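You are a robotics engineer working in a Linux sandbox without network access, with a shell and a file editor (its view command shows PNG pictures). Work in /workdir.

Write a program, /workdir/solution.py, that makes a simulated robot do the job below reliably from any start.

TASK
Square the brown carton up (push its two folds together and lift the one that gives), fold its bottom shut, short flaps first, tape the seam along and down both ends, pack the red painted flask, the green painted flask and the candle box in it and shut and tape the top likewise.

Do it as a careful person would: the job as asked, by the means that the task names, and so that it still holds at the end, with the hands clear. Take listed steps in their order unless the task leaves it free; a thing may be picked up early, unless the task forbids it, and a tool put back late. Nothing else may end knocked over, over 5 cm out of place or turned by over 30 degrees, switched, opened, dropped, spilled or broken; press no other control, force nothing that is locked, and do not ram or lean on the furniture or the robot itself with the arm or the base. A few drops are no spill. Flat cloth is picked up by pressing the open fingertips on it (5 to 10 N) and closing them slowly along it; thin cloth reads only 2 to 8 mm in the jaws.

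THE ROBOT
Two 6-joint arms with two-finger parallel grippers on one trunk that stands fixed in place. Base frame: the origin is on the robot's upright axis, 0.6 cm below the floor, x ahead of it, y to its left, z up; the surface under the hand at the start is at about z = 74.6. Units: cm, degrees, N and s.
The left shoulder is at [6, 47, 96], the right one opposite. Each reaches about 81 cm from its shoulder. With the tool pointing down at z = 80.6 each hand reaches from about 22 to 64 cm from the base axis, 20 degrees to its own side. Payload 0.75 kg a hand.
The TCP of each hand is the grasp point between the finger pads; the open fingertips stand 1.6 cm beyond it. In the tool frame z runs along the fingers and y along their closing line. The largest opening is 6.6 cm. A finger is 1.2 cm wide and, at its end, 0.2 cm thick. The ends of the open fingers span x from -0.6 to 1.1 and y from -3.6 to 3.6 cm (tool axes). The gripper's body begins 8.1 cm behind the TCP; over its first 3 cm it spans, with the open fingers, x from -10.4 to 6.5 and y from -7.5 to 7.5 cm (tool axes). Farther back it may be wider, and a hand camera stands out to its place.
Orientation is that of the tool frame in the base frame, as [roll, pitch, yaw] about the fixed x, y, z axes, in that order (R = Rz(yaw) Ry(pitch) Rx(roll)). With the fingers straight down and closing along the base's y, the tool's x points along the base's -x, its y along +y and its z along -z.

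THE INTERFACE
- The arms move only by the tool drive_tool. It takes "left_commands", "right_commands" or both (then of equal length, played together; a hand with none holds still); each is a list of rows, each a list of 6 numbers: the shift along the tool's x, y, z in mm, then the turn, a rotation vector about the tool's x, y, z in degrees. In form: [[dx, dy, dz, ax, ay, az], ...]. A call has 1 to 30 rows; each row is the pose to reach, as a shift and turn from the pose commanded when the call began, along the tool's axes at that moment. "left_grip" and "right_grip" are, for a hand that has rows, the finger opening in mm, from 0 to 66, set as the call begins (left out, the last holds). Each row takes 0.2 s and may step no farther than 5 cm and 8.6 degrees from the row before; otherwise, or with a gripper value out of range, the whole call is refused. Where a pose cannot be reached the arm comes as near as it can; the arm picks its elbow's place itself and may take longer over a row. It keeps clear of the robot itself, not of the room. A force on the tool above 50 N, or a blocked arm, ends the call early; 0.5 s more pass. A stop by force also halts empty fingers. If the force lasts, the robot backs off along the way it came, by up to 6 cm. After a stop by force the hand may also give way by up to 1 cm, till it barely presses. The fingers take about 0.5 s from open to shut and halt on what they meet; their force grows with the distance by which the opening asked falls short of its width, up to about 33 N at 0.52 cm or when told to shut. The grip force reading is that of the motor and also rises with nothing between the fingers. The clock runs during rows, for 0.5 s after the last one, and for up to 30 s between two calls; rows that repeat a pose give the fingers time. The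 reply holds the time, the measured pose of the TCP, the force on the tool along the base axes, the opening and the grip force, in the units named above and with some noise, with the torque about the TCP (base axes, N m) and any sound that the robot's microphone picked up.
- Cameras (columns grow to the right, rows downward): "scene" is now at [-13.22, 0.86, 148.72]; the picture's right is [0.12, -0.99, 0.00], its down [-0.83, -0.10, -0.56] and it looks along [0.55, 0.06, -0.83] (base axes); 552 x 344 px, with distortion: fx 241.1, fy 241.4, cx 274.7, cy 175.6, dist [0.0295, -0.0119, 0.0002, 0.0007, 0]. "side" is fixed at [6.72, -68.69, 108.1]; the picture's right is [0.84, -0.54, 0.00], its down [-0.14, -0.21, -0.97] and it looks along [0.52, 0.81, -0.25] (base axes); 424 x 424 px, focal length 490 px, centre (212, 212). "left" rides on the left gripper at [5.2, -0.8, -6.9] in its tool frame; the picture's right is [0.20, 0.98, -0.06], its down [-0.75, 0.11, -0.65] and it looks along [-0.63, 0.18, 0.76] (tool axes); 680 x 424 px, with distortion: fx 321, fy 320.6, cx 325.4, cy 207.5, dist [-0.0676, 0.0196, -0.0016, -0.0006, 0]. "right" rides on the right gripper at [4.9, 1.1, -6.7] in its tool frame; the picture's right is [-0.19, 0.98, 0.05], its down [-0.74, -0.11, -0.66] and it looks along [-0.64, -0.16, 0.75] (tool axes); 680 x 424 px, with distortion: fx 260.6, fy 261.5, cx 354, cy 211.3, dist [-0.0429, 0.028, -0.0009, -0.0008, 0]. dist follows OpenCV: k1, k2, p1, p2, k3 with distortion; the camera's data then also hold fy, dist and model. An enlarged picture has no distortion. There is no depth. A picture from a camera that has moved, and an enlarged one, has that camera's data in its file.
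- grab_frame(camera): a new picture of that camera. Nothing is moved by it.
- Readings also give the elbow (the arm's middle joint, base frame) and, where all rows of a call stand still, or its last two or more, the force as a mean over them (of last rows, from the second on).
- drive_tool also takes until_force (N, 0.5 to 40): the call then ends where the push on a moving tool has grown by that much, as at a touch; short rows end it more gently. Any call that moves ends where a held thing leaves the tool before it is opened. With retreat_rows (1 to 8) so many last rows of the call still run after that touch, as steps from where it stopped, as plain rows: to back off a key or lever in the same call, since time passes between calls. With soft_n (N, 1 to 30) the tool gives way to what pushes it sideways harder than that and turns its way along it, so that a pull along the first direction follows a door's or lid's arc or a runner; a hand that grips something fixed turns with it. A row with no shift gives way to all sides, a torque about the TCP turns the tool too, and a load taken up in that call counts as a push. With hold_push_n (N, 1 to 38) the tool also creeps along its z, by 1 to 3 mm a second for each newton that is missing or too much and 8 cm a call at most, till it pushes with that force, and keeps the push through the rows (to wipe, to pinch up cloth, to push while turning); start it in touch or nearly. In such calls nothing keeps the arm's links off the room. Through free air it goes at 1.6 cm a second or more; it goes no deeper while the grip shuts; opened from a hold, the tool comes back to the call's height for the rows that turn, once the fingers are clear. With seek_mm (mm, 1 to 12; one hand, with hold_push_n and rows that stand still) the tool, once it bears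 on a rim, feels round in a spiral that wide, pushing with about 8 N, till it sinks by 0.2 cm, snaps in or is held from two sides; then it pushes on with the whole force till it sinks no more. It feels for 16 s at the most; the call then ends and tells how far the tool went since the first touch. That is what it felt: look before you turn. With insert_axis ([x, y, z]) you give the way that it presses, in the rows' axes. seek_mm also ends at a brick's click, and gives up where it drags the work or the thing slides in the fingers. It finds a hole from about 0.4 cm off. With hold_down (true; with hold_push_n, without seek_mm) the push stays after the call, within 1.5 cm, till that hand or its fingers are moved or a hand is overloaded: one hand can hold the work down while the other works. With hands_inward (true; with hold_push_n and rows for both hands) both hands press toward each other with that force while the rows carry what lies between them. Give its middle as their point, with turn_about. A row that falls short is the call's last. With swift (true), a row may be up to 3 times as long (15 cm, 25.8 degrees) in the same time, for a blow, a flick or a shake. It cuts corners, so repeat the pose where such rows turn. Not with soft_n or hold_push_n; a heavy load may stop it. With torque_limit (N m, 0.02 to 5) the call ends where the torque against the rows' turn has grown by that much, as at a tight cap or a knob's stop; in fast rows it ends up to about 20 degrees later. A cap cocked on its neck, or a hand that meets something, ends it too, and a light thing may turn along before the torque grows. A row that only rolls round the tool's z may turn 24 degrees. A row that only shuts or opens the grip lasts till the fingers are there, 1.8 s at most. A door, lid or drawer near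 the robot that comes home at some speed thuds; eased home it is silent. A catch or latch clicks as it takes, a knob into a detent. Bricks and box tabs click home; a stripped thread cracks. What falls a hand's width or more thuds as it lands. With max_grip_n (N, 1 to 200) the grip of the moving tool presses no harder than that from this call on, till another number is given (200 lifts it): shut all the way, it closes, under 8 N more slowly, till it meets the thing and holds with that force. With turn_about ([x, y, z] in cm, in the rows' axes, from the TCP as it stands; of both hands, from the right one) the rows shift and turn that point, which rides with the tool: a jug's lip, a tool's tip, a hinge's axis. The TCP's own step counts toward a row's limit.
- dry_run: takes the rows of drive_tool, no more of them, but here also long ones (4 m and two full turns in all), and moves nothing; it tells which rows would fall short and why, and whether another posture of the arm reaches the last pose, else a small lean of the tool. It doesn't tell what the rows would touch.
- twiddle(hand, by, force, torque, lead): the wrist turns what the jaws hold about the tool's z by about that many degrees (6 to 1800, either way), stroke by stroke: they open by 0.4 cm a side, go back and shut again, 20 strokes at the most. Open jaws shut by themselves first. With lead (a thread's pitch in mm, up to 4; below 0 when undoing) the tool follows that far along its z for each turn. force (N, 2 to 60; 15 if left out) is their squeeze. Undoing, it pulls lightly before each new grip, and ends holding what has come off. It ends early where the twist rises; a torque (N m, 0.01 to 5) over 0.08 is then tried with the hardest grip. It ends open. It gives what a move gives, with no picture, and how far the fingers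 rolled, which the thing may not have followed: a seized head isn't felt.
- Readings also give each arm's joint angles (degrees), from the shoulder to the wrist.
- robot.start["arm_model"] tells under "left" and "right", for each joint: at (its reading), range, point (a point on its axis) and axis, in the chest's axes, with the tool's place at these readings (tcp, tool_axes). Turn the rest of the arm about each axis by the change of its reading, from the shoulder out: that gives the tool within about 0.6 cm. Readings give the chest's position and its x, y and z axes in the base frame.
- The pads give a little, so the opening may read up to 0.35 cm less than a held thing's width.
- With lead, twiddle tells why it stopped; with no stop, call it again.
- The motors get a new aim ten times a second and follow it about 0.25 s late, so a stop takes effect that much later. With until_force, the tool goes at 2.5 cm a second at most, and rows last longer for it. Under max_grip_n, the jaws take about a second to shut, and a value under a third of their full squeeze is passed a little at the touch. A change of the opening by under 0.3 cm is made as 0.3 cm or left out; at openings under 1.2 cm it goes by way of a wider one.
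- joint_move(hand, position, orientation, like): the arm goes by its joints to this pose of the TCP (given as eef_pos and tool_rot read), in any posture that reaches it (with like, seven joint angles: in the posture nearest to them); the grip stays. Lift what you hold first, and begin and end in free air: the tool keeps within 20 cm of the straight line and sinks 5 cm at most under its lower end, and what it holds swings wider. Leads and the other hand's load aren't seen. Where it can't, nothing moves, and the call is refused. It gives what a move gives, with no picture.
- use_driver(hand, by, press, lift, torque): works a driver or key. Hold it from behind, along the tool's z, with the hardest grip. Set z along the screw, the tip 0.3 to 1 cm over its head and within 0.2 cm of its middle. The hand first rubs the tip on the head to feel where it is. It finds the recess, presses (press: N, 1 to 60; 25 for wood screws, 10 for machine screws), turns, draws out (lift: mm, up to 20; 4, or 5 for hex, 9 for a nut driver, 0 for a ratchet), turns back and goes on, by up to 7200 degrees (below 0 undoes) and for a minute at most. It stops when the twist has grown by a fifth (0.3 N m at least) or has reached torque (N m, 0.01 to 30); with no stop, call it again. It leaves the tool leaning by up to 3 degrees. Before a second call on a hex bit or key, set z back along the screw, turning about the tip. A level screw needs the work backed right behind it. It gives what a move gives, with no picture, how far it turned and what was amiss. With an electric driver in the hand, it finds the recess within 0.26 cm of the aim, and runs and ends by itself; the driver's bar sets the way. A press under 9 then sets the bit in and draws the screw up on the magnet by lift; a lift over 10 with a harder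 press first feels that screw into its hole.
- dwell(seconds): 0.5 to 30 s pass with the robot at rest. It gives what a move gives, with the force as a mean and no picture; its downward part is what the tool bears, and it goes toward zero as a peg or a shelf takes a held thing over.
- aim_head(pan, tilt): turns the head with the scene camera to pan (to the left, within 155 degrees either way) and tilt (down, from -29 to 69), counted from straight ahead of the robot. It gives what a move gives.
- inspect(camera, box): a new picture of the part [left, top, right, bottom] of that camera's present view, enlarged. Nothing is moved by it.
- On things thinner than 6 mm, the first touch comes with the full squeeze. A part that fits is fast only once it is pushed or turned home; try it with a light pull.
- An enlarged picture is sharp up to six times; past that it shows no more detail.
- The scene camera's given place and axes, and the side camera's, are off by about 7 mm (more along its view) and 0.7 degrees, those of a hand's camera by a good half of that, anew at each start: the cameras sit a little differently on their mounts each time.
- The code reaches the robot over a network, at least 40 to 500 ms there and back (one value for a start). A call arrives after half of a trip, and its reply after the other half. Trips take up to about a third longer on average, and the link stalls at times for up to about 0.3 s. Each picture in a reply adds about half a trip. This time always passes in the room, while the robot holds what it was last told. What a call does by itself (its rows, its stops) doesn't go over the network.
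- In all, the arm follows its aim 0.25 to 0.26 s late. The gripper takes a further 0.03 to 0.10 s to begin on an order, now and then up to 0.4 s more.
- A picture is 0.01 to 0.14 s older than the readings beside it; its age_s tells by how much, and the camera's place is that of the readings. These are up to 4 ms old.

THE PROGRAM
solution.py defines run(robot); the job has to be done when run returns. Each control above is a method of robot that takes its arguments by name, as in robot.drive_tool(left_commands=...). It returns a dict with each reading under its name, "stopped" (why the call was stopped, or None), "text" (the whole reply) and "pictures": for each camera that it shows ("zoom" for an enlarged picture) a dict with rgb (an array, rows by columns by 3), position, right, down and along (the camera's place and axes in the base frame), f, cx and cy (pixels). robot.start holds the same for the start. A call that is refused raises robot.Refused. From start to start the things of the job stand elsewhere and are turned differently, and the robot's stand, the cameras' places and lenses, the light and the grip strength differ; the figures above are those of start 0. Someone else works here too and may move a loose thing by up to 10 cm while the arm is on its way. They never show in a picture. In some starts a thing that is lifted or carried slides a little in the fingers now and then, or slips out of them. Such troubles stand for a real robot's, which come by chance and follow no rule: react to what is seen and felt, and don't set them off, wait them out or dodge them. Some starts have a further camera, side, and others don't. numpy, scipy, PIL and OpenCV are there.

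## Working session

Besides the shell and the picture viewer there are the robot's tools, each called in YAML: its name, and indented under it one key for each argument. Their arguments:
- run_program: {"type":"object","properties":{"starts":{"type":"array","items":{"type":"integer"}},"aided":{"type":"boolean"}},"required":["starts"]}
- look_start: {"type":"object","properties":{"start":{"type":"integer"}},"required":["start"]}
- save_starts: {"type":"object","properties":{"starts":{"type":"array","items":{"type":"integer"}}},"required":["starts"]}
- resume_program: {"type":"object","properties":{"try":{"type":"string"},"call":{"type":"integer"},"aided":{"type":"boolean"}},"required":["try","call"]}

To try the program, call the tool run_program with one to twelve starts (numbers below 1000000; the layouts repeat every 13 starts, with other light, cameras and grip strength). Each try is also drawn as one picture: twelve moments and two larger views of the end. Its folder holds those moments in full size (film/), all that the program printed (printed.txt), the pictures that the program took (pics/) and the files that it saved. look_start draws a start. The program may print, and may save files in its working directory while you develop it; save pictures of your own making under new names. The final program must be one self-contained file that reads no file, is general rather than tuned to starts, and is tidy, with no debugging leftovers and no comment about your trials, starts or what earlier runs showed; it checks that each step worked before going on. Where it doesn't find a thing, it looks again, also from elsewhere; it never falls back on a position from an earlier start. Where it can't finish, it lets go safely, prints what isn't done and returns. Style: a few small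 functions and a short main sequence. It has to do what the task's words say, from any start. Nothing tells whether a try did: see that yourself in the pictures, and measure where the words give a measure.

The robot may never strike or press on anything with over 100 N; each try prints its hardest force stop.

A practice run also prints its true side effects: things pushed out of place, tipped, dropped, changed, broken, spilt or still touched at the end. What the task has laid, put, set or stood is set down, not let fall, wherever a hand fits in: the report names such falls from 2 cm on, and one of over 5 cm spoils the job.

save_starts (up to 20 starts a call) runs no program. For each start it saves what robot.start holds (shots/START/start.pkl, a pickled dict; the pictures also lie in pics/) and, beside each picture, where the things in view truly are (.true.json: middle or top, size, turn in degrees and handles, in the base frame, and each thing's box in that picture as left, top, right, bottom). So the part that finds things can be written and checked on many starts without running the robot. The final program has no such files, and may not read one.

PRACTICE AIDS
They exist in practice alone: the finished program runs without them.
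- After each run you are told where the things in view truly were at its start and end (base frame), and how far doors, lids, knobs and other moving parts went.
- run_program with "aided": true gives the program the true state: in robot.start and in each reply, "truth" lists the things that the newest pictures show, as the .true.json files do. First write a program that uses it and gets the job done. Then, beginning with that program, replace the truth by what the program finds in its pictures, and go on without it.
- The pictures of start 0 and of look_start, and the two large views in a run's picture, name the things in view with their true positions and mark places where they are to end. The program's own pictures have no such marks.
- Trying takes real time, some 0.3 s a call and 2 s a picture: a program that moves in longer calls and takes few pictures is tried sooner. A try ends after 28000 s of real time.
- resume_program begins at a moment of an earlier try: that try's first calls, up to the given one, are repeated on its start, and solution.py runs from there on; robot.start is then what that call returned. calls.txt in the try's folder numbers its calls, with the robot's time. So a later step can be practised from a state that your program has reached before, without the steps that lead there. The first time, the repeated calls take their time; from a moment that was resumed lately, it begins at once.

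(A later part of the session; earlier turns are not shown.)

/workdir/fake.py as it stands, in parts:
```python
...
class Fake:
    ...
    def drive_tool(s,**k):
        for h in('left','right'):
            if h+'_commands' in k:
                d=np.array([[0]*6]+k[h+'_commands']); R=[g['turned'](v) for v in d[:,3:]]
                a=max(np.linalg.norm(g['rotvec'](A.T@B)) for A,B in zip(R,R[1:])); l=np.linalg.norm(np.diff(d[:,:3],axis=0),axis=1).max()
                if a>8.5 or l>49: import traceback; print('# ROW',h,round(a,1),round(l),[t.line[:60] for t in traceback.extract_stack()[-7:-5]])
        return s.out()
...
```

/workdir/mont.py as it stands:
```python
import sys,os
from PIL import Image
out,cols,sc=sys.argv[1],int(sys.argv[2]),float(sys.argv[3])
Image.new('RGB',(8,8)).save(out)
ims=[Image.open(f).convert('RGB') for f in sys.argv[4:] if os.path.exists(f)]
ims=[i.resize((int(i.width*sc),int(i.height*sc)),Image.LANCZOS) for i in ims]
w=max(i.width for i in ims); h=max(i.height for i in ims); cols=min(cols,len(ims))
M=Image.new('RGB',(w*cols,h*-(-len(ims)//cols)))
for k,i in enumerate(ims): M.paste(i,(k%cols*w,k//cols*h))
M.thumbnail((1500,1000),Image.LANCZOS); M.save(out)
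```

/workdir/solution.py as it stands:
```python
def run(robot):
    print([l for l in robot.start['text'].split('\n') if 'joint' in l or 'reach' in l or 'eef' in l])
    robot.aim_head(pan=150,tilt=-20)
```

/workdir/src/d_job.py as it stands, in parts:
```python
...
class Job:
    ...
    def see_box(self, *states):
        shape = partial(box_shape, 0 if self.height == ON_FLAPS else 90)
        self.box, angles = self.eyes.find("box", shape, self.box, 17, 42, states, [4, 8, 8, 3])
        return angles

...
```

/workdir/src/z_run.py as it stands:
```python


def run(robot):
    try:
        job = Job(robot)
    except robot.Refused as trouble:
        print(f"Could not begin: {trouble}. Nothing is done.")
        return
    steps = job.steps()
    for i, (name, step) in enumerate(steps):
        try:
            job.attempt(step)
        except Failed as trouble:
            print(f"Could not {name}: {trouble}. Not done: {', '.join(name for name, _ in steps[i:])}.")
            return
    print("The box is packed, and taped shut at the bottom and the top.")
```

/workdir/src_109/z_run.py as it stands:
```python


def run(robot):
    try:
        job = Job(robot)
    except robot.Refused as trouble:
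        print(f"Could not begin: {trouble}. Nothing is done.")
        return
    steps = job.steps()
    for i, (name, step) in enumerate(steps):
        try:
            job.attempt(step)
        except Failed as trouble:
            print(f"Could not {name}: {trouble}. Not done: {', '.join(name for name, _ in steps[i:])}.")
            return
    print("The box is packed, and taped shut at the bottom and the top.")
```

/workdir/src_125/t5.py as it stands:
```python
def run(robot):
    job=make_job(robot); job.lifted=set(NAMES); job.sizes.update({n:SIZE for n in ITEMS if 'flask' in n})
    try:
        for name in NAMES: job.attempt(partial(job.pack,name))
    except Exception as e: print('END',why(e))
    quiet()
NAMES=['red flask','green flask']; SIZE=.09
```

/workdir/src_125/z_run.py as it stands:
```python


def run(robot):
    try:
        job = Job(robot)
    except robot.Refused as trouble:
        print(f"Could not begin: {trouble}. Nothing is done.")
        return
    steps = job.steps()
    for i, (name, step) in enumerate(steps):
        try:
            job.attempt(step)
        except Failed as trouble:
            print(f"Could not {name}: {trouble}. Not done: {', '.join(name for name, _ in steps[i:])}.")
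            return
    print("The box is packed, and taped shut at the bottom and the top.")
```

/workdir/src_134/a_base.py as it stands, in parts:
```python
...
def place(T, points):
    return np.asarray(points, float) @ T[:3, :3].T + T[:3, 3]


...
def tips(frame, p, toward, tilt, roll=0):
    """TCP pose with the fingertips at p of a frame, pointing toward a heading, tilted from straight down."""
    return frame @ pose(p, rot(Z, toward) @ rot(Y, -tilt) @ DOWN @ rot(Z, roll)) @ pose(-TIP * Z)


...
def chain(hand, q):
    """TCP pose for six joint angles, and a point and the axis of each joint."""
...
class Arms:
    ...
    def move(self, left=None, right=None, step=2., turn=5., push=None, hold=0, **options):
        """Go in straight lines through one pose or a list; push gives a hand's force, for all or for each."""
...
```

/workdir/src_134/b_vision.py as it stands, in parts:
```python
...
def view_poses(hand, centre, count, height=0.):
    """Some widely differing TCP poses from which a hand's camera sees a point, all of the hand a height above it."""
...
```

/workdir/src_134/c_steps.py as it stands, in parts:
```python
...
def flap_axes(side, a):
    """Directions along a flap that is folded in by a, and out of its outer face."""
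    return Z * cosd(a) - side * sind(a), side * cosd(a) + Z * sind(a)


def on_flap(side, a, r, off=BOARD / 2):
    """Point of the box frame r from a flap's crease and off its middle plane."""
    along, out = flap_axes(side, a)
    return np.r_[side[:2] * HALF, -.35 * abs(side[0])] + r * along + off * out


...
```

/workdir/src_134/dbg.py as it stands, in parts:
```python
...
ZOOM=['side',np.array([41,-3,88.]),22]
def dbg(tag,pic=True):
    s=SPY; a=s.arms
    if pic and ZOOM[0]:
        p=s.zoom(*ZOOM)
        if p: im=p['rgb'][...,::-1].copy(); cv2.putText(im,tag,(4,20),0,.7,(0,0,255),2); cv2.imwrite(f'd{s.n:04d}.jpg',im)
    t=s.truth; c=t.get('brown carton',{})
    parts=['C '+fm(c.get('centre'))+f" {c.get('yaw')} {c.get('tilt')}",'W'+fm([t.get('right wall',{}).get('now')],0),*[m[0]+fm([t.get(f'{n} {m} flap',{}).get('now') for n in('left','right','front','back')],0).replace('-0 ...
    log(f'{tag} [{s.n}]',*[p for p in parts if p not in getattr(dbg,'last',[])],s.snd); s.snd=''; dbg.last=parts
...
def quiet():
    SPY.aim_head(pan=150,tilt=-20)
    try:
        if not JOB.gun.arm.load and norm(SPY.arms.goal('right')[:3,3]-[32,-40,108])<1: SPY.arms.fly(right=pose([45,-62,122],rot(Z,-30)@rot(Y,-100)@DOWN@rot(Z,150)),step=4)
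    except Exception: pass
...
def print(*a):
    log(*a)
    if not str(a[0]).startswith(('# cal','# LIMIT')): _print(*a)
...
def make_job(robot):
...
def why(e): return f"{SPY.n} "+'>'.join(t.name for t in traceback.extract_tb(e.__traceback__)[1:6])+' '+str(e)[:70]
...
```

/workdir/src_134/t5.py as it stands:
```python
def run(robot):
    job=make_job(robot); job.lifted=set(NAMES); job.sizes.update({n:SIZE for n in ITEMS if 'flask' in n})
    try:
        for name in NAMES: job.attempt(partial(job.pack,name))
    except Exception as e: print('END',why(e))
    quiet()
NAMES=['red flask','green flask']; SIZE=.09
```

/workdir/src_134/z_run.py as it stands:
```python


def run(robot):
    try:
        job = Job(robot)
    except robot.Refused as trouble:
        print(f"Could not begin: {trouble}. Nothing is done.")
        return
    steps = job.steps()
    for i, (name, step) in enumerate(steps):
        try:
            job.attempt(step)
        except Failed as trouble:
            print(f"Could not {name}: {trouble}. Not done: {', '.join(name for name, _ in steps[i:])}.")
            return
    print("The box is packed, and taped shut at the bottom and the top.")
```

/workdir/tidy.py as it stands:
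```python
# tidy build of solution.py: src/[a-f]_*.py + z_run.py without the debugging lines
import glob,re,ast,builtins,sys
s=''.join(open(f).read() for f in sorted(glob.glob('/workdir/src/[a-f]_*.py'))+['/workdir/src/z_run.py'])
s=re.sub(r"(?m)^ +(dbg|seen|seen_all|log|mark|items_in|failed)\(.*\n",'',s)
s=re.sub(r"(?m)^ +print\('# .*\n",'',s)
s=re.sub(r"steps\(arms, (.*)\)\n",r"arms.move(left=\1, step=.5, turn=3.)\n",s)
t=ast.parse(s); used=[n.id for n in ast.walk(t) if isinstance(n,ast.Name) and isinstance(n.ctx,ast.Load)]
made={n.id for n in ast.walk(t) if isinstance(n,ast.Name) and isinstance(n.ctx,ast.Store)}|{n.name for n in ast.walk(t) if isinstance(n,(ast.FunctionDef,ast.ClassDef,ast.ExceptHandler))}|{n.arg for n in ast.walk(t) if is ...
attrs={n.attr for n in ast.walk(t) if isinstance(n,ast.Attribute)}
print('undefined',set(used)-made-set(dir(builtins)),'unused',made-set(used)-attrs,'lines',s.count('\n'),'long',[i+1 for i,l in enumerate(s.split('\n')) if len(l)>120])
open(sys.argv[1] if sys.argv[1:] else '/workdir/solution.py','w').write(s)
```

```bash
cd /workdir && sed -n 160,200p runs/134_start137/calls.txt | tr '\n' ';'; echo; sed -n 200,232p runs/134_start137/calls.txt | tr '\n' ';'; python3 tidy.py /tmp/s.py; cat > /tmp/q.py <<'E'
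import sys; sys.path.insert(0,'/tmp')
from s import *
q=np.array([89.5,1.2,153.2,-110.8,42.3,-97.3])
T,p,a=chain('right',q); print(T.round(2)); print(p.round(1)); print(place(T,HAND).round(1), norm(place(T,HAND)[:,:2],axis=1).round(1))
for c in ([37,-13,74.2],[40,-10,74],[45,-10,74],[35,-5,74],[36,-18,74]):
  for h in SIDE:
    P=view_poses(h,np.array(c),10)
    print(c,h,[round(min(norm(place(T,HAND)[:,:2],axis=1))) for T in P],[round(norm(place(T,-20*Z)[:2])) for T in P])
E
python3 /tmp/q.py
```

```text
160 403.3 s drive_tool;161 404.7 s drive_tool;162 407.1 s drive_tool;163 408.8 s drive_tool;164 411.0 s drive_tool;165 411.1 s inspect;166 412.4 s drive_tool;167 413.9 s drive_tool;168 416.1 s drive_tool;169 418.3 s drive_tool;170 420.4 s drive_tool;171 422.5 s drive_tool;172 425.3 s drive_tool;173 428.7 s drive_tool;174 429.8 s drive_tool;175 431.4 s drive_tool;176 433.6 s drive_tool;177 435.7 s drive_tool;178 437.9 s drive_tool;179 439.9 s drive_tool;180 446.5 s drive_tool;181 448.9 s drive_tool;182 450.4 s drive_tool;183 453.8 s drive_tool;184 457.0 s drive_tool;185 458.1 s drive_tool;186 459.4 s drive_tool;187 461.8 s drive_tool;188 462.8 s drive_tool;189 464.6 s drive_tool;190 465.6 s drive_tool;191 468.3 s drive_tool;192 471.5 s drive_tool;193 475.9 s drive_tool;194 480.6 s drive_tool;195 481.4 s joint_move;196 482.8 s drive_tool;197 483.6 s joint_move;198 488.0 s drive_tool;199 489.1 s drive_tool;200 489.9 s joint_move;
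200 489.9 s joint_move;201 491.3 s drive_tool;202 492.1 s joint_move;203 493.9 s drive_tool;204 497.8 s drive_tool;205 499.6 s drive_tool;206 505.6 s drive_tool;207 506.4 s joint_move;208 507.8 s drive_tool;209 508.5 s joint_move;210 512.3 s drive_tool;211 516.7 s drive_tool;212 518.2 s drive_tool;213 524.8 s drive_tool;214 525.6 s drive_tool;215 529.3 s drive_tool;216 531.3 s drive_tool;217 532.0 s drive_tool;218 534.0 s drive_tool;219 535.8 s drive_tool;220 539.8 s drive_tool;221 539.9 s inspect;222 541.7 s inspect;223 545.4 s drive_tool;224 548.5 s drive_tool;225 548.6 s inspect;226 549.1 s inspect;227 549.4 s inspect;228 549.7 s inspect;229 553.7 s drive_tool;230 553.7 s inspect;231 556.5 s drive_tool;232 558.1 s drive_tool;undefined set() unused {'__init__', '_', 'run'} lines 1472 long []
[[-4.300e-01  6.400e-01  6.300e-01  1.885e+01]
 [ 8.500e-01  5.000e-02  5.300e-01 -1.685e+01]
 [ 3.100e-01  7.700e-01 -5.600e-01  8.753e+01]
 [ 0.000e+00  0.000e+00  0.000e+00  1.000e+00]]
[[  6.  -47.   96. ]
 [  6.  -47.   96. ]
 [  6.1 -40.4 125.9]
 [  6.2 -27.4  98.8]
 [  6.2 -27.4  98.8]
 [  6.2 -27.4  98.8]]
[[ 22.2 -15.8  89.4]
 [ 17.6 -16.2  83.9]
 [ 18.6 -20.7  97.8]
 [  9.  -21.5  86.3]
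 [ 11.6 -15.1  93.5]
 [ 19.  -31.3  88.3]] [27.2 23.9 27.8 23.2 19.  36.6]
[37, -13, 74.2] left [21, 28, 12, 37, 35, 24, 12, 28, 12, 34] [18, 39, 14, 49, 48, 30, 6, 40, 15, 41]
[37, -13, 74.2] right [38, 18, 13, 51, 30, 29, 9, 44, 39, 19] [50, 28, 13, 70, 38, 38, 8, 61, 52, 24]
[40, -10, 74] left [31, 14, 28, 43, 26, 23, 11, 16, 31, 22] [39, 16, 40, 59, 32, 29, 11, 19, 43, 25]
[40, -10, 74] right [31, 38, 16, 24, 32, 29, 34, 47, 18, 31] [35, 50, 11, 33, 39, 37, 44, 61, 23, 39]
[45, -10, 74] left [17, 32, 25, 40, 31, 18, 29, 20, 22, 43] [11, 40, 26, 53, 36, 12, 37, 19, 25, 55]
[45, -10, 74] right [47, 21, 28, 21, 31, 54, 31, 39, 48, 19] [60, 26, 38, 16, 38, 71, 41, 48, 62, 19]
[35, -5, 74] left [30, 10, 21, 16, 40, 22, 26, 28, 38, 14] [41, 8, 26, 24, 57, 29, 36, 37, 49, 15]
[35, -5, 74] right [26, 33, 10, 20, 26, 25, 30, 41, 14, 26] [30, 46, 8, 30, 33, 33, 41, 57, 20, 34]
[36, -18, 74] left [12, 27, 35, 16, 24, 20, 15, 37, 30, 12] [6, 37, 44, 14, 36, 26, 15, 51, 37, 10]
[36, -18, 74] right [29, 40, 23, 52, 31, 32, 10, 42, 21, 34] [34, 53, 30, 72, 39, 40, 7, 52, 27, 42]
```

```bash
cd /workdir && cat > solution.py <<'E'
def run(robot):
    def show(r):
        print([l for l in r['text'].split('\n') if 'right_joint' in l or 'reach' in l or 'right_eef' in l])
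    show(robot.start)
    show(robot.drive_tool(right_commands=[[0,0,0,0,0,0]]*2))
    show(robot.drive_tool(right_commands=[[0,0,1,0,0,0]]*2))
    robot.aim_head(pan=150,tilt=-20)
E
```

```text
(no output)
```

resume_program:
  try: "134_start137"
  call: 194

```text
start 137: the program ran to its end; ended at 485 s after 3 calls; force stops 0; side effects: tape gun is still touched; picture: runs/138_start137/film.png
truly, at the start (base frame, cm): brown carton middle [39.1, -0.7, 73.3], turned -103.0 degrees; red painted flask middle [29.8, 24.0, 75.2], turned 99.0 degrees; brown carton inside top [35.2, 0.2, 81.0], turned -103.0 degrees; green painted flask middle [37.6, 24.7, 75.2], turned -76.0 degrees; candle box middle [44.9, 27.3, 75.1], turned 88.0 degrees; brown carton back wall middle [35.8, -15.3, 74.2], turned to 178.0 degrees (shut 90.0, open 0.0); brown carton back bottom flap middle [27.7, -13.5, 74.2], turned to 0.0 degrees (shut 90.0, open 0.0); brown carton front bottom flap middle [30.9, 1.1, 73.3], turned to 0.0 degrees (shut 90.0, open 0.0); brown carton left wall middle [39.6, 1.8, 74.0], turned to 2.0 degrees (shut 90.0, open 0.0); brown carton left bottom flap middle [31.8, 3.5, 74.0], turned to 0.0 degrees (shut 90.0, open 0.0); brown carton right wall middle [35.3, -17.8, 73.6], turned to 2.0 degrees (shut 90.0, open 0.0); brown carton right bottom flap middle [27.5, -16.0, 73.6], turned to -0.0 degrees (shut 90.0, open 0.0); brown carton back top flap middle [44.0, -17.1, 74.2], turned to 0.0 degrees (shut 90.0, open 0.0); brown carton front top flap middle [47.3, -2.5, 73.3], turned to 0.0 degrees (shut 90.0, open 0.0); brown carton left top flap middle [47.4, 0.0, 74.0], turned to 0.0 degrees (shut 90.0, open 0.0); brown carton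 right top flap middle [43.1, -19.5, 73.6], turned to -0.0 degrees (shut 90.0, open 0.0)
truly, at the end (base frame, cm): brown carton middle [45.0, 1.5, 85.3], turned 146.0 degrees; red painted flask middle [29.8, 24.0, 75.2], turned 99.0 degrees; brown carton inside top [40.7, -4.8, 89.2], turned 146.0 degrees; green painted flask middle [37.6, 24.7, 75.2], turned -76.0 degrees; candle box middle [44.9, 27.3, 75.1], turned 88.0 degrees; red tape gun middle [34.1, -13.8, 107.8], turned 5.0 degrees; brown carton back bottom flap middle [38.2, -7.9, 89.8], turned to 90.3 degrees (shut 90.0, open 0.0); brown carton back wall middle [36.1, -11.0, 85.3], turned to 91.4 degrees (shut 90.0, open 0.0); brown carton right bottom flap middle [35.3, -1.2, 89.5], turned to 90.0 degrees (shut 90.0, open 0.0); brown carton left bottom flap middle [45.9, -8.3, 89.5], turned to 90.0 degrees (shut 90.0, open 0.0); brown carton right wall middle [32.2, 1.0, 85.3], turned to 88.6 degrees (shut 90.0, open 0.0); brown carton left wall middle [49.0, -10.5, 85.3], turned to 88.6 degrees (shut 90.0, open 0.0); brown carton back top flap middle [36.1, -10.9, 76.9], turned to 1.0 degrees (shut 90.0, open 0.0); brown carton right top flap middle [32.2, 1.0, 77.3], turned to -0.0 degrees (shut 90.0, open 0.0); brown carton left top flap middle [49.0, -10.5, 77.3], turned to 0.0 degrees (shut 90.0, open 0.0); brown carton front top flap middle [45.0, 1.5, 76.9], turned to 0.1 degrees (shut 90.0, open 0.0)
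truly, parts that move: brown carton back wall turns from 90 (shut) to 0 (open) degrees: 178 at the start, 45 to 178 on the way, 91.4 at the end; brown carton back bottom flap turns from 90 (shut) to 0 (open) degrees: 0 at the start, -11.4 to 90.3 on the way, 90.3 at the end; brown carton front bottom flap turns from 90 (shut) to 0 (open) degrees: 0 at the start, -1 to 90.6 on the way, 90.3 at the end; brown carton left wall turns from 90 (shut) to 0 (open) degrees: 2 at the start, 2 to 135 on the way, 88.6 at the end; brown carton left bottom flap turns from 90 (shut) to 0 (open) degrees: 0 at the start, 0 to 97 on the way, 90 at the end; brown carton right wall turns from 90 (shut) to 0 (open) degrees: 2 at the start, 2 to 135 on the way, 88.6 at the end; brown carton right bottom flap turns from 90 (shut) to 0 (open) degrees: -0 at the start, -0.1 to 106.6 on the way, 90 at the end; brown carton back top flap turns from 90 (shut) to 0 (open) degrees: 0 at the start, 0 to 3.4 on the way, 1 at the end
['right_eef_pos: [30.2, -14.38, 105.1]', 'right_joint angles: [53.5, -20.0, 0.0, 135.1, 58.3, -0.1, 1.2]', "right hand out of reach, approached as far as the arm can: row 20 (row 20: the arm can't take that pose from this posture; short by 1.7 cm and 3.0 degrees)"]
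['right_eef_pos: [30.19, -14.4, 105.06]', 'right_joint angles: [53.5, -20.0, 0.0, 135.1, 58.0, -0.1, 1.3]']
['right_eef_pos: [30.19, -14.4, 105.06]', 'right_joint angles: [53.5, -20.0, 0.0, 135.1, 58.0, -0.1, 1.3]']
```

```bash
cd /workdir && cat src/t.py mk.sh; cat src/dbg.py | head -120; cat src/t3.py
```

```text
def run(robot):
    job=make_job(robot); steps=job.steps(); ZOOM[1:]=np.array([40,-6,86.]),22
    try:
        for job.at in range(job.at,LAST):
            log('==',steps[job.at][0],SPY.n+1); SPY.dwell(seconds=.5)
            job.attempt(steps[job.at][1])
        print('all done')
    except Failed as e: print('gave up',e)
    except Exception as e: print('CRASH',why(e),traceback.extract_tb(e.__traceback__)[-1].line)
    quiet()
LAST=8
#!/bin/bash
# mk.sh [test.py] [RUN CALL] : dev build of solution.py = src/[a-f]_*.py + dbg + test (+ arm state of that moment)
cd /workdir; cat src/[a-f]_*.py src/dbg.py ${1:-src/t.py} > solution.py
if [ -n "$3" ]; then python3 - "$2" "$3" >> solution.py <<'PY'
import sys,glob,pickle
f=glob.glob(f'/workdir/runs/{sys.argv[1]}*/states.pkl'); S=pickle.load(open(f[0],'rb')) if f else {}
if S: off=len(open(f[0].replace('states.pkl','calls.txt')).readlines())-max(S); S={k+off:v for k,v in S.items()}
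print(f'BASE={sys.argv[2]}; STATE={S.get(int(sys.argv[2]))!r}')
if int(sys.argv[2]) not in S: print('no state',file=sys.stderr)
PY
fi
python3 -m py_compile solution.py

# ---- debugging
import pickle,os,json
np.set_printoptions(precision=2,suppress=True,linewidth=200)
def fm(v,n=1): return ','.join('-' if x is None else f'{x:.{n}f}' for x in v) if v is not None else 'None'
def dproject(pic,P):
    P=np.atleast_2d(P)-pic['position']; z=P@pic['along']
    return np.c_[pic['cx']+pic['f']*(P@pic['right'])/z,pic['cy']+pic['f']*(P@pic['down'])/z]
LIM=set(); MARGIN={}; BASE=0; STATE=None; STATES={}; KEEP={}
class Spy:
    def __init__(s,robot):
        s.snd=""; s.robot=robot; s.start=robot.start; s.Refused=robot.Refused; s.truth={}; s.pics={}; s.note(robot.start); s.arms=None; s.n=BASE; s.snd=''
    def note(s,r):
        for t in r.get('truth') or []: s.truth[t['name'].replace('brown carton ','')]=t
        s.pics.update(r.get('pictures',{}))
        if r.get('stopped'): log('  STOPPED',s.n,r['stopped'][:130])
        for l in r['text'].split('\n'):
            if l.startswith('heard'): s.snd=getattr(s,'snd','')+l[6:]
            elif not l.startswith(('time_s','left_','right_','chest','head pan','left joints','right joints')) and 'of its own' not in l and not l.startswith(('stopped in','stops so')) and l.strip() not in('','taken') and l not in LIM: LIM.add(l); print('  TXT',s.n,l.replace('approached as far as the arm can','')[:150])
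        return r
    def __getattr__(s,n):
        def f(**k):
            s.n+=1
            if n=='joint_move' and s.arms and abs(s.arms.read(k['hand'])+s.arms.arm[k['hand']].zero-s.arms.arm[k['hand']].goal).max()>.1: log('  jm',k['hand'],s.n,fm(s.arms.read(k['hand'])+s.arms.arm[k['hand']].zero-s.arms.arm[k['hand']].goal))
            r=s.note(getattr(s.robot,n)(**k))
            if s.arms:
                STATES[s.n]=pickle.dumps(({h:vars(a) for h,a in s.arms.arm.items()},keep()))
                pickle.dump(STATES,open('states.pkl','wb'))
            return r
        return f
    def zoom(s,cam,P,rad):
        if cam not in s.pics or cam in SIDE:
            try: s.grab_frame(camera=cam)
            except s.Refused: return s.zoom('scene',P,rad)
        pic=s.pics[cam]; u,v=dproject(pic,np.array(P,float))[0]; H,W=pic['rgb'].shape[:2]
        r=rad*pic['f']/((np.array(P)-pic['position'])@pic['along'])
        try: return s.inspect(camera=cam,box=[max(0,int(u-r*W/H)),max(0,int(v-r)),min(W,int(u+r*W/H)),min(H,int(v+r))])['pictures']['zoom']
        except s.Refused: pass
_drive=Arms.drive
def drive(self,rows,**k):
    for h,w in rows.items():
        Q=np.array([self.arm[h].goal]+[q for q,f in w])-self.arm[h].zero
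        m=np.minimum(Q-LOW,HIGH-Q); i=m.min(1).argmin()
        import traceback; st=[t for t in traceback.extract_stack() if t.filename.endswith('solution.py') or 'solution' in t.filename]
        if len(st)>1: key=(st[1].name,h); o=MARGIN.get(key,np.full(7,999.)); MARGIN[key]=np.minimum(o,np.r_[m.min(0),abs(Q[:,4]).min()])
        if m.min()<3 or abs(np.diff(Q,axis=0)).max()>25:
            if (st[1].name,h) not in LIM: LIM.add((st[1].name,h)); print('# LIMIT',h,fm(Q[i],0),'jump %.0f'%abs(np.diff(Q,axis=0)).max(),st[1].name,st[1].line[:60])
    return _drive(self,rows,**k)
Arms.drive=drive
ZOOM=['side',np.array([41,-3,88.]),22]
def dbg(tag,pic=True):
    s=SPY; a=s.arms
    if pic and ZOOM[0]:
        p=s.zoom(*ZOOM)
        if p: im=p['rgb'][...,::-1].copy(); cv2.putText(im,tag,(4,20),0,.7,(0,0,255),2); cv2.imwrite(f'd{s.n:04d}.jpg',im)
    t=s.truth; c=t.get('brown carton',{})
    parts=['C '+fm(c.get('centre'))+f" {c.get('yaw')} {c.get('tilt')}",'W'+fm([t.get('right wall',{}).get('now')],0),*[m[0]+fm([t.get(f'{n} {m} flap',{}).get('now') for n in('left','right','front','back')],0).replace('-0','0') for m in('bottom','top')],*[h[0]+fm(a.miss(h)) for h in SIDE],slip()]
    log(f'{tag} [{s.n}]',*[p for p in parts if p not in getattr(dbg,'last',[])],s.snd); s.snd=''; dbg.last=parts
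def real_force(h='right'):
    a=SPY.arms; arm=a.arm[h]; p=place(a.at(h),arm.point)-SHOULDER[h]
    return (inverse(h,arm.sent,arm.goal[4]<0)[0]-a.read(h)[0])*STIFF[0]/norm(p[:2])
def slip():
    a=SPY.arms; g=SPY.truth.get('red tape gun')
    if not(g and a.arm['right'].load>3): return ''
    M=inv(a.at('right')@inv(JOB.gun.grip))
    d=place(M,g['centre'])-place(M,g['handles'][0]); return 'slip '+fm(place(M,g['centre']))+f" {heading(d)-11.5:.0f} g{a.opening('right')}"
def true_carton():
    s=SPY; s.truth={k:v for k,v in s.truth.items() if 'wall' not in k and 'flap' not in k and k!='brown carton'}; s.grab_frame(camera='scene'); t=s.truth
    for f in('first.pkl','last.pkl')[os.path.exists('first.pkl'):]: pickle.dump(dict(s.arms.now,truth=list(t.values()),pictures=s.pics),open(f,'wb'))
    th=[t[n]['now'] if n!='back wall' else 180-t[n]['now'] for n in('left wall','right wall','back wall') if n in t]; th=th[0] if th else 90
    e=np.array([cosd(th),0,sind(th)]); r=10*X+.18*np.array([sind(th),0,-cosd(th)])
    W={'front':-7.5*e-.18*Z,'back':7.5*e+.18*Z,'right':r,'left':-r}; A=[];B=[]
    if 'brown carton' in t: A.append(W['front']); B.append(t['brown carton']['centre'])
    for n,w in W.items():
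        if n+' wall' in t: A.append(w); B.append(t[n+' wall']['centre'])
        for m,k in(('top',1),('bottom',-1)):
            if f'{n} {m} flap' in t: A.append(w+k*Y*(4.2 if n in('left','right') else 4.55)); B.append(t[f'{n} {m} flap']['pivot'])
    A=np.array(A); B=np.array(B); R=Rotation.align_vectors(B-B.mean(0),A-A.mean(0))[0].as_matrix()
    return pose(B.mean(0)-R@A.mean(0),R),th
def true_box():
    C,th=true_carton(); yaw=160+wrap(heading(C[:3,0])-160,180)
    return pose(C[:3,3]+4.55*Z,rot(Z,yaw))
def true_item(n):
    SPY.grab_frame(camera='scene'); t=[v for k,v in SPY.truth.items() if k.startswith(n)][0]
    return pose(t['centre'],rot(Z,t['yaw'])),t['size'][1]
def items_in(box):
    log('  items',*[f"{k[:3]} {fm(place(inv(box),v['centre']))} {wrap(v['yaw']-heading(box[:3,1]),180):.0f} {v['tilt']};" for k,v in SPY.truth.items() if 'flask' in k or 'candle' in k])
def begin(robot,zero=None):
    global SPY
    SPY=Spy(robot); arms=SPY.arms=Arms(SPY)
    if zero:
        for h in SIDE: arms.arm[h].zero=np.array(zero[h]); arms.restart(h)
    if STATE:
        a,k=pickle.loads(STATE); KEEP.update(k)
        for h in SIDE: vars(arms.arm[h]).update(a[h])
    else:
        for h in SIDE: arms.anchor(h)
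    return arms
DQ2={'left':[-.2,.4,-.5,1.8,-.8,-5.2],'right':[.1,.4,-.5,-.6,.8,1.9]}
SKIP=0
def quiet():
    SPY.aim_head(pan=150,tilt=-20)
    try:
        if not JOB.gun.arm.load and norm(SPY.arms.goal('right')[:3,3]-[32,-40,108])<1: SPY.arms.fly(right=pose([45,-62,122],rot(Z,-30)@rot(Y,-100)@DOWN@rot(Z,150)),step=4)
    except Exception: pass
SEEN=[]
def seen(name,view,shape,T,found,share):
    im=None
    for c,parts in shape(*found):
        if im is None: im=np.uint8(np.clip(view.rgb[...,::-1]*190,0,255)).copy()
        parts=[place(T,p) for p in parts]; w,n=outline(view,parts,4)
        for p in view.project(w@np.vstack(parts)): cv2.circle(im,tuple(np.int32(16*p.clip(-999,9999))),10,(255,255,0),-1,cv2.LINE_AA,4)
    cv2.imwrite(f'd{SPY.n:04d}s.jpg',im); pickle.dump(dict(view=dict(vars(view),rgb=np.float16(view.rgb)),T=T,name=name,found=found,truth=SPY.truth),open(f'v{SPY.n:04d}.pkl','wb'))
    log(f'# {name} [{SPY.n}] {fm(T[:3,3])} {heading(T[:3,0]):.0f} ({fm(found,0 if len(found)>1 else 2)}) s{share:.2f}')
def get_eyes(arms):
    eyes=Eyes(arms)
    if 'eyes' in KEEP: eyes.error=KEEP['eyes']
    KEEP['eyes']=eyes.error
    return eyes

def run(robot):
    job=make_job(robot); a=job.arms; ZOOM[0]=None
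    try:
        job.pick('red flask'); it=a.arm['left'].home@inv(hold_item(pose(),2.2)); base=pose([49,46,job.spot[2,3]],it[:3,:3])
        def at(z,roll): return hold_item(base@pose((z+1.6*cosd(roll)+2.3*abs(sind(roll)))*Z,rot(X,roll)),2.2)
        def tr():
            SPY.grab_frame(camera='left'); return SPY.truth['red painted flask']
        sg=min((1,-1),key=lambda s:at(0,s*30)[0,2])
        for h,roll in [(0,30),(-.3,30),(.3,30),(.6,30),(0,13),(.6,13),(-.3,30),(0,30),(.3,30),(.6,30),(.9,30),(-.3,13)]:
            a.move(left=at(5,sg*roll)); a.move(left=at(h,sg*roll),step=.7); t=tr(); g=a.opening('left'); s=f"h{h} r{roll} g{g} in {fm(place(inv(a.at('left')),t['centre']))} z{t['centre'][2]-base[2,3]:.1f} t{t['tilt']}"
            a.arm['left'].carry(); a.grip('left',66); t=tr(); s+=f" open z{t['centre'][2]-base[2,3]:.1f} t{t['tilt']}"
            a.move(left=at(h,sg*roll)@pose(-3.2*Z),step=.7); t=tr(); s+=f" back z{t['centre'][2]-base[2,3]:.1f} t{t['tilt']} {fm(place(inv(base),t['centre'])[:2])}"; print(s)
            a.move(left=at(7,0)); t=tr(); T=pose(t['centre'],rot(Z,heading(base[:3,0])+wrap(t['yaw']-heading(base[:3,0]),180)))
            a.move(left=[hold_item(T@pose(y*Y),d,r) for y,d,r in((.5,-3,18),(.5,.7,18),(-.6,1.2,18),(-.6,1.4,0),(-.6,2.2,0))],step=.5,turn=3.); a.grip('left',0); a.arm['left'].carry(a.goal('left'),2); a.move(left=shift(a.goal('left'),4*Z),step=.8)
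    except Exception as e: print('END',why(e))
    quiet()
```

```bash
cd /workdir && sed 's/LAST=8/LAST=3/' src/t.py > src/t5.py && ./mk.sh src/t5.py && sed -n 120,170p src/dbg.py && cat lg.sh rg.sh
```

```text
JOB=None; _print=print
def log(*a):
    with open('log.txt','a') as f: _print(*a,file=f)
def print(*a):
    log(*a)
    if not str(a[0]).startswith(('# cal','# LIMIT')): _print(*a)
def keep():
    return dict({k:v for k,v in vars(JOB).items() if k not in('arms','eyes','gun','troubles')},error=JOB.eyes.error,grip=JOB.gun.grip,width=JOB.gun.width,home=JOB.gun.home,taken=JOB.gun.taken) if JOB else {}
def make_job(robot):
    global SPY,JOB
    SPY=Spy(robot); an=Arms.anchor
    if STATE: Arms.anchor=lambda *a:0
    job=Job(SPY); Arms.anchor=an; job.at=0; job.tries=0
    if STATE:
        a,k=pickle.loads(STATE); job.eyes.error=k.pop('error'); job.gun.grip=k.pop('grip',None); h=k.pop('home',None); job.gun.home=pose() if h is None else h; job.gun.taken=k.pop('taken',h is not None); job.gun.width=k.pop('width',2.19); vars(job).update(k)
        for h in SIDE: vars(job.arms.arm[h]).update(a[h])
    JOB=job; SPY.arms=job.arms
    return job

def inhand():
    SPY.grab_frame(camera='left'); T=SPY.arms.at('left'); t=min([v for k,v in SPY.truth.items() if 'flask' in k or 'candle' in k],key=lambda v:norm(v['centre']-T[:3,3]))
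    return f"in {fm(place(inv(T),t['centre']))} tilt {t['tilt']} low {t['foot_top_z'][0]-JOB.spot[2,3]:.1f}"
import traceback
def why(e): return f"{SPY.n} "+'>'.join(t.name for t in traceback.extract_tb(e.__traceback__)[1:6])+' '+str(e)[:70]
def failed(e):
    print('FAILED',why(e)); dbg('failed'); failed.n=getattr(failed,'n',0)+1
    if failed.n>MAXFAIL: raise RuntimeError('too many')
FINE=0
def tray():
    SPY.zoom('scene',SPY.arms.goal('left')[:3,3],14); p=SPY.pics['zoom']; cv2.imwrite(f'd{SPY.n:04d}t.jpg',p['rgb'][...,::-1])
    parts=[f"{k[:1]} {fm(v['centre'])} {v['yaw']:.0f} t{v['tilt']};" for k,v in sorted(SPY.truth.items()) if 'flask' in k or 'candle' in k or 'tray' in k]
    log('  tray',SPY.n,*[p for p in parts if p not in getattr(tray,'last',[])],'miss',fm(SPY.arms.miss('left'))); tray.last=parts
def steps(arms,way):
    if FINE:
        for T in way: arms.move(left=T,step=.5,turn=3.); tray()
    else: arms.move(left=way,step=.5,turn=3.); tray()
def mark(t): log('==',t,SPY.n)
MAXFAIL=6
def survey_item(job,name):
    SPY.grab_frame(camera='scene'); t=[v for k,v in SPY.truth.items() if k.startswith(name[:3]) and 'gun' not in k][0]; c=np.array(t['centre']); V={}
    V['wide']=job.eyes.scene(job.on_table(46,24,2.2)[:3,3],18); V['near']=job.eyes.scene(c,8)
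    job.arms.fly(left=view_poses('left',c+0*Z,1)); V['hand']=job.eyes.hand('left'); job.arms.park('left')
    pickle.dump(dict(V={k:dict(vars(v),rgb=np.float16(v.rgb)) for k,v in V.items()},t=t,name=name,table=job.spot[2,3]),open(f'i{SPY.n:04d}.pkl','wb')); log('item',name,t['centre'],t['yaw'],t['tilt'])
def seen_all(name,views,shape,T,x,share,size):
    t=[v for k,v in SPY.truth.items() if k.startswith(name[:3]) and 'gun' not in k][0]; F=T@nudge(x)
    pickle.dump(dict(V={i:dict(vars(v),rgb=np.float16(v.rgb)) for i,v in enumerate(views)},t=t,name=name,T=T,size=size,table=JOB.spot[2,3]),open(f'j{SPY.n:04d}.pkl','wb'))
    log(f'# askew {name} [{SPY.n}] flat',fm(T[:3,3]-t['centre']),'3d',fm(F[:3,3]-t['centre']),f'{wrap(heading(F[:3,0])-t["yaw"]):.0f} rot',fm(x[3:5],0),'true',t['tilt'],fm(share,1))
#!/bin/bash
# lg.sh [run] [n]: tail of a run's log
d=$(ls -d /workdir/runs/${1}* | sort -V | tail -1); cut -c1-190 $d/log.txt | tail -${2:-60}
#!/bin/bash
# rg.sh run from to [width]: log lines between two call numbers
python3 - "$@" <<'P'
import sys,glob,re
n=0;a,b=int(sys.argv[2]),int(sys.argv[3]);w=int((sys.argv+['150'])[4])
for l in open(glob.glob(f'/workdir/runs/{sys.argv[1]}*/log.txt')[0]):
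    m=re.search(r'\[(\d+)\]|^(?:FAILED|  STOPPED|  tray) (\d+)',l)
    if m: n=int(m[1] or m[2])
    if a<=n<=b: print(re.sub(r'(?<![\d])0\.','.',l.rstrip()).replace('.0 90','')[:w])
P
```

run_program:
  starts: [138]
  aided: true

```text
start 138: the program ran to its end; ended at 553 s after 250 calls; force stops 0; side effects: none; picture: runs/139_start138/film.png
truly, at the start (base frame, cm): brown carton middle [47.0, -7.4, 74.0], turned -95.0 degrees; red painted flask middle [42.3, 24.7, 76.0], turned 86.0 degrees; brown carton inside top [43.0, -7.0, 81.7], turned -95.0 degrees; green painted flask middle [50.5, 26.2, 76.0], turned -99.0 degrees; candle box middle [59.6, 25.7, 75.9], turned 111.0 degrees; order tray middle [51.3, 25.8, 74.7], turned -90.0 degrees; brown carton left bottom flap middle [39.2, -4.2, 74.7], turned to 0.0 degrees (shut 90.0, open 0.0); brown carton front bottom flap middle [38.6, -6.7, 74.0], turned to 0.0 degrees (shut 90.0, open 0.0); brown carton back bottom flap middle [37.4, -21.6, 74.9], turned to 0.0 degrees (shut 90.0, open 0.0); brown carton right bottom flap middle [37.5, -24.1, 74.3], turned to -0.0 degrees (shut 90.0, open 0.0); brown carton left wall middle [47.2, -4.9, 74.7], turned to 2.0 degrees (shut 90.0, open 0.0); brown carton back wall middle [45.7, -22.3, 74.9], turned to 178.0 degrees (shut 90.0, open 0.0); brown carton right wall middle [45.5, -24.8, 74.3], turned to 2.0 degrees (shut 90.0, open 0.0); brown carton left top flap middle [55.2, -5.6, 74.7], turned to 0.0 degrees (shut 90.0, open 0.0); brown carton front top flap middle [55.3, -8.1, 74.0], turned to 0.0 degrees (shut 90.0, open 0.0); brown carton back top flap middle [54.1, -23.0, 74.9], turned to 0.0 degrees (shut 90.0, open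 0.0)
truly, at the end (base frame, cm): brown carton middle [47.1, -8.8, 86.0], turned 131.0 degrees; red painted flask middle [42.3, 24.7, 76.0], turned 86.0 degrees; brown carton inside top [41.3, -13.8, 90.0], turned 131.0 degrees; green painted flask middle [50.5, 26.2, 76.0], turned -99.0 degrees; candle box middle [59.6, 25.7, 75.9], turned 111.0 degrees; order tray middle [51.3, 25.8, 74.7], turned -90.0 degrees
truly, parts that move: brown carton left bottom flap turns from 90 (shut) to 0 (open) degrees: 0 at the start, 0 to 98.1 on the way, 52.5 at the end; brown carton front bottom flap turns from 90 (shut) to 0 (open) degrees: 0 at the start, -2.3 to 0.4 on the way, -0 at the end; brown carton back bottom flap turns from 90 (shut) to 0 (open) degrees: 0 at the start, -11.5 to 2.6 on the way, -1 at the end; brown carton right bottom flap turns from 90 (shut) to 0 (open) degrees: -0 at the start, -0 to 106 on the way, 9.1 at the end; brown carton left wall turns from 90 (shut) to 0 (open) degrees: 2 at the start, 2 to 135 on the way, 86.8 at the end; brown carton back wall turns from 90 (shut) to 0 (open) degrees: 178 at the start, 45 to 178 on the way, 93.2 at the end; brown carton right wall turns from 90 (shut) to 0 (open) degrees: 2 at the start, 2 to 135 on the way, 86.8 at the end; brown carton left top flap turns from 90 (shut) to 0 (open) degrees: 0 at the start, 0 to 0 on the way, -0 at the end
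FAILED 140 shut>fold>crease_left_flap>take_flap the fingers missed the flap
Trying again at 333 s: the fingers missed the flap.
FAILED 173 shut>fold>crease_left_flap>take_flap the fingers missed the flap
Trying again at 402 s: the fingers missed the flap.
FAILED 206 shut>fold>crease_left_flap>take_flap the fingers missed the flap
Trying again at 472 s: the fingers missed the flap.
FAILED 239 shut>fold>crease_left_flap>take_flap the fingers missed the flap
gave up the fingers missed the flap
```

```bash
cd /workdir && ./rg.sh 139 100 175 220; ls runs/139_start138/d01[0-4]*.jpg | tr '\n' ' '
```

```text
sq 99 4 [100] C 41.1,-12.7,74.0 -92.0 0 W111 l-.7,-1.0,.2 r-.8,.9,-.9
left off [102] C 41.0,-14.1,74.0 -92.0 0 W116 l-.1,.1,-.3 r-.8,.2,-1.4
135 [106] C 41.8,-10.9,74.0 -92.0 0 W135 l-.0,.2,.4 r.0,-.0,-.2
# carton [112] 41.0,-18.5,74.7 -91 (92.20) s.71
stood [120] C 46.2,1.4,86.1 147 W90 t0,0,1,0 r.1,-.1,-.1
== shut and tape the bottom 124
# box [126] 41.7,-4.9,90.8 147 (91,-1,2,-0) s.90
short 50 [130] C 46.8,1.0,86.0 146 W88 b48,45,0,0 l-.3,-.2,-.1 r.2,-.2,-.2
reseat [134] C 43.0,5.5,86.0 155 b27,82,0,3 t0,0,1,2 l-.4,-.7,1.2 r-.4,.3,-.5
short 90 [136] C 42.8,5.2,86.0 153 W90 b70,82,0,3 t0,0,1,3 l-.4,-.7,1.1 r.8,-.4,.6
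FAILED 140 shut>fold>crease_left_flap>take_flap the fingers missed the flap
failed [141] C 44.5,5.0,86.0 143 W84 b36,54,-2,-5 t0,0,-2,0 l1.1,-.1,1.9 r.8,-.9,-.7
Trying again at 333 s: the fingers missed the flap.
# box [150] 36.0,-6.8,90.8 135 (96,-4,1,55) s.73
# box [159] 40.9,-4.3,90.8 146 (95,-4,2,55) s.82
short 50 [163] C 40.3,6.6,86.0 137 W86 b39,54,0,-2 t0,0,0,0 l.3,.2,-.7 r-.8,.6,-.5
reseat [167] C 38.8,7.0,86.5 146.0 92 W93 b49,54,0,0 t0,0,0,2 l-.8,-1.3,2.6 r-.4,.2,-.7
short 90 [169] C 39.0,7.2,86.4 147.0 91 W92 b67,54,0,0 t0,0,0,0 l-.6,-1.1,2.4 r.7,.0,2.1
FAILED 173 shut>fold>crease_left_flap>take_flap the fingers missed the flap
failed [174] C 41.8,8.1,86.0 128 b94,32,-1,0 l-.2,-.3,-.1 r.0,.0,-.5
Trying again at 402 s: the fingers missed the flap.
runs/139_start138/d0100.jpg runs/139_start138/d0102.jpg runs/139_start138/d0106.jpg runs/139_start138/d0112s.jpg runs/139_start138/d0120.jpg runs/139_start138/d0126s.jpg runs/139_start138/d0130.jpg runs/139_start138/d0134.jpg runs/139_start138/d0136.jpg runs/139_start138/d0141.jpg 
```

```bash
cd /workdir && python3 mont.py /tmp/a.png 4 .9 runs/139_start138/d0130.jpg runs/139_start138/d0134.jpg runs/139_start138/d0136.jpg runs/139_start138/d0141.jpg; grep -h -E '^(short 50|reseat|short 90)' runs/1[0-3][0-9]_*/log.txt | cut -c1-130 | tail -40
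```

```text
short 90 [148] C 45.0,1.2,86.0 145.0 90 b93,105,0,0 l0.1,0.2,-0.6 r-0.1,-0.0,-0.5 
short 50 [422] t48,52,0,-52 l-0.3,-0.2,-0.4 r0.1,-0.3,-0.5 
reseat [426] t104,53,0,-52 l0.0,0.1,-0.4 r0.0,-0.2,-0.5 
short 90 [428] t104,93,0,-52 l0.0,0.0,-0.4 r0.3,-0.5,-0.5 
short 50 [150] C 45.4,1.9,85.1 146.0 90 W88 b51,49,1,0 t0,0,1,1 l-0.2,-0.1,-0.3 r0.1,-0.1,-0.2 
reseat [154] C 45.3,1.8,85.1 146.0 90 W87 b53,107,1,0 l-0.1,0.1,-0.6 r-0.1,-0.0,-0.3 
short 90 [156] C 45.2,1.8,85.1 146.0 90 W88 b96,108,0,0 t0,0,0,1 l-0.0,0.1,-0.7 r0.1,-0.2,-0.4 
short 50 [436] t50,52,0,-54 l-0.1,-0.0,-0.5 r0.2,-0.3,-0.2 
reseat [440] C 44.6,4.5,77.7 -35.0 90 t105,52,0,-54 l0.0,0.1,-0.6 r-0.3,0.1,-0.3 
short 90 [442] t105,96,0,-54 l0.1,0.1,-0.7 r-0.1,-0.1,-0.4 
short 50 [128] C 46.5,1.0,86.7 146.0 90 W87 b50,48,0,0 l-0.3,-0.3,-0.2 r0.0,-0.1,-0.3 
reseat [132] C 45.5,1.7,86.7 148.0 90 W88 b51,106,0,-1 l-0.1,0.2,-0.7 r-0.6,0.4,-0.4 
short 90 [134] C 45.5,1.6,86.7 147.0 90 b94,106,0,-1 t0,0,0,1 l-0.0,0.2,-0.8 r-0.5,0.2,-0.3 
short 50 [403] t49,50,-1,-52 l-0.1,-0.1,-0.2 r0.1,-0.3,-0.4 
reseat [407] C 45.6,3.4,79.3 -34.0 90 t102,51,-1,-52 l-0.2,-0.0,-0.4 r-0.4,0.1,-0.5 
short 90 [409] t102,94,-1,-52 l-0.2,-0.1,-0.3 r-0.2,0.0,-0.5 
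short 50 [130] C 45.5,1.4,86.0 144.0 90 b49,48,1,0 t0,0,3,-1 l-0.1,-0.1,-0.3 r0.2,-0.3,-0.3 
reseat [134] C 45.5,1.3,86.0 145.0 90 W90 b51,106,1,0 t0,0,0,1 l-0.1,0.1,-0.7 r-0.0,-0.0,-0.5 
short 90 [136] b93,106,1,0 t0,0,0,2 r0.2,-0.3,-0.5 
short 50 [487] t48,50,0,-50 l-0.2,-0.1,-0.4 r-0.0,-0.2,-0.4 
reseat [491] t103,51,0,-50 l-0.0,0.0,-0.5 r-0.1,-0.1,-0.4 
short 90 [493] t103,93,0,-50 l-0.0,-0.0,-0.4 r0.1,-0.2,-0.5 
short 50 [134] C 45.0,1.3,85.9 144.0 90 b52,49,0,0 t0,0,2,0 l-0.1,-0.1,-0.4 r0.2,-0.2,-0.3 
reseat [138] C 44.8,1.2,85.9 144.0 90 W87 b53,108,0,0 t0,0,1,0 l0.0,0.0,-0.6 r-0.2,0.0,-0.5 
short 90 [140] C 44.8,1.1,85.9 144.0 90 W88 b94,109,0,0 t0,0,0,1 l0.0,0.1,-0.8 r0.1,-0.1,-0.3 
short 50 [549] t54,48,-53,-1 l-0.2,-0.0,-0.3 r0.0,-0.3,-0.4 
reseat [553] t54,104,-53,-1 l0.0,0.2,-0.3 r-0.0,-0.3,-0.5 
short 90 [555] t95,104,-53,-1 l0.0,0.2,-0.4 r0.3,-0.5,-0.4 
short 50 [130] C 46.8,1.0,86.0 146.0 90 W88 b48,45,0,0 l-0.3,-0.2,-0.1 r0.2,-0.2,-0.2 
reseat [134] C 43.0,5.5,86.0 155.0 90 b27,82,0,3 t0,0,1,2 l-0.4,-0.7,1.2 r-0.4,0.3,-0.5 
short 90 [136] C 42.8,5.2,86.0 153.0 90 W90 b70,82,0,3 t0,0,1,3 l-0.4,-0.7,1.1 r0.8,-0.4,0.6 
short 50 [163] C 40.3,6.6,86.0 137.0 90 W86 b39,54,0,-2 t0,0,0,0 l0.3,0.2,-0.7 r-0.8,0.6,-0.5 
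reseat [167] C 38.8,7.0,86.5 146.0 92 W93 b49,54,0,0 t0,0,0,2 l-0.8,-1.3,2.6 r-0.4,0.2,-0.7 
short 90 [169] C 39.0,7.2,86.4 147.0 91 W92 b67,54,0,0 t0,0,0,0 l-0.6,-1.1,2.4 r0.7,0.0,2.1 
short 50 [196] C 47.7,0.3,86.0 150.0 90 W87 b53,22,0,0 l0.3,0.2,-0.7 r-0.9,0.7,-0.6 
reseat [200] C 50.0,-1.8,86.0 147.0 90 b53,5,0,0 l-0.3,0.2,-1.1 r-0.7,0.6,-0.5 
short 90 [202] C 49.2,-1.3,86.0 147.0 90 b53,0,0,0 r0.1,-0.4,-0.7 
short 50 [229] C 48.5,-0.6,86.0 151.0 90 b53,14,0,-1 l0.3,0.2,-0.6 r-0.8,0.6,-0.6 
reseat [233] C 50.2,-2.5,86.0 147.0 90 b53,5,0,-1 l-0.2,0.3,-1.1 r-0.7,0.5,-0.6 
short 90 [235] C 49.5,-2.0,86.0 147.0 90 b53,0,0,-1 l-0.2,0.4,-1.2 r0.1,-0.3,-0.8 
```

View /tmp/a.png

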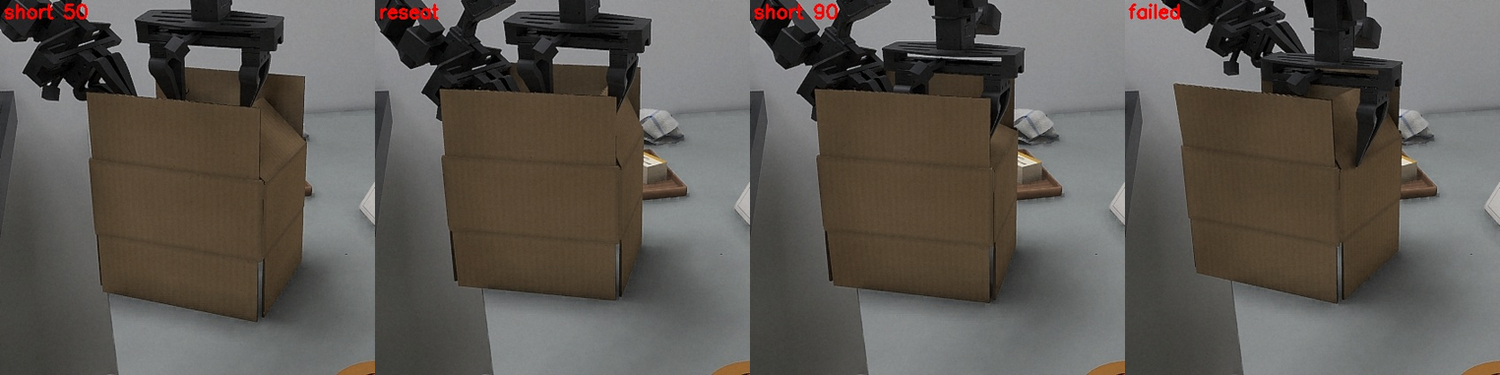

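```bash
cd /workdir && cat > src/t6.py <<'E'
def run(robot):
    job=make_job(robot); arms=job.arms; box=job.box; ZOOM[:]='scene',np.array([40,-4,88.]),18
    def left(a, off=.6, up=0, r=6.2, aside=2):
        return tips(box, on_flap(X, a, r, off) + [0, aside, up], 180, 52)
    def right(a, off=BOARD / 2, up=0):
        p = on_flap(-X, a, 6.6, off) + [3.3, 2, up]
        return tips(box, p, -90, np.interp(p[2], [0, 7], [0, 14]))
    def forces(side, angles):
        return [-box[:3, :3] @ flap_axes(side, a)[1] * min(4, a / 5) for a in angles]
    try:
        job.see_box(UP); box=job.box
        arms.fly([left(0, 2.5, 7), left(95)], [right(0, 2.5, 4), right(90)], left_grip=0, right_grip=66)
        arms.move(left(0, 2.5), right(0, 2.5), step=1.)
        A = [0, 12, 25, 38, 50]
        arms.move([left(a) for a in A], [right(a) for a in A], step=.5, push={"left": forces(X, A), "right": forces(-X, A)})
        dbg('short 50')
        for a in 65,80,100:
            arms.move(left=left(a), step=.7, push={"left": forces(X, [a])}); dbg(f'l{a}')
        for T in left(85),left(70), left(55),left(40), left(40, r=5, aside=-1):
            arms.move(left=T, step=1.2); dbg('back')
        for a in 60,80,95:
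            arms.move(left=left(a, r=5, aside=-1), step=.7, push={"left": forces(X, [a])}); dbg(f'l{a}')
    except Exception as e: print('END',why(e))
    quiet()
E
./mk.sh src/t6.py 139 124
```

```text
(no output)
```

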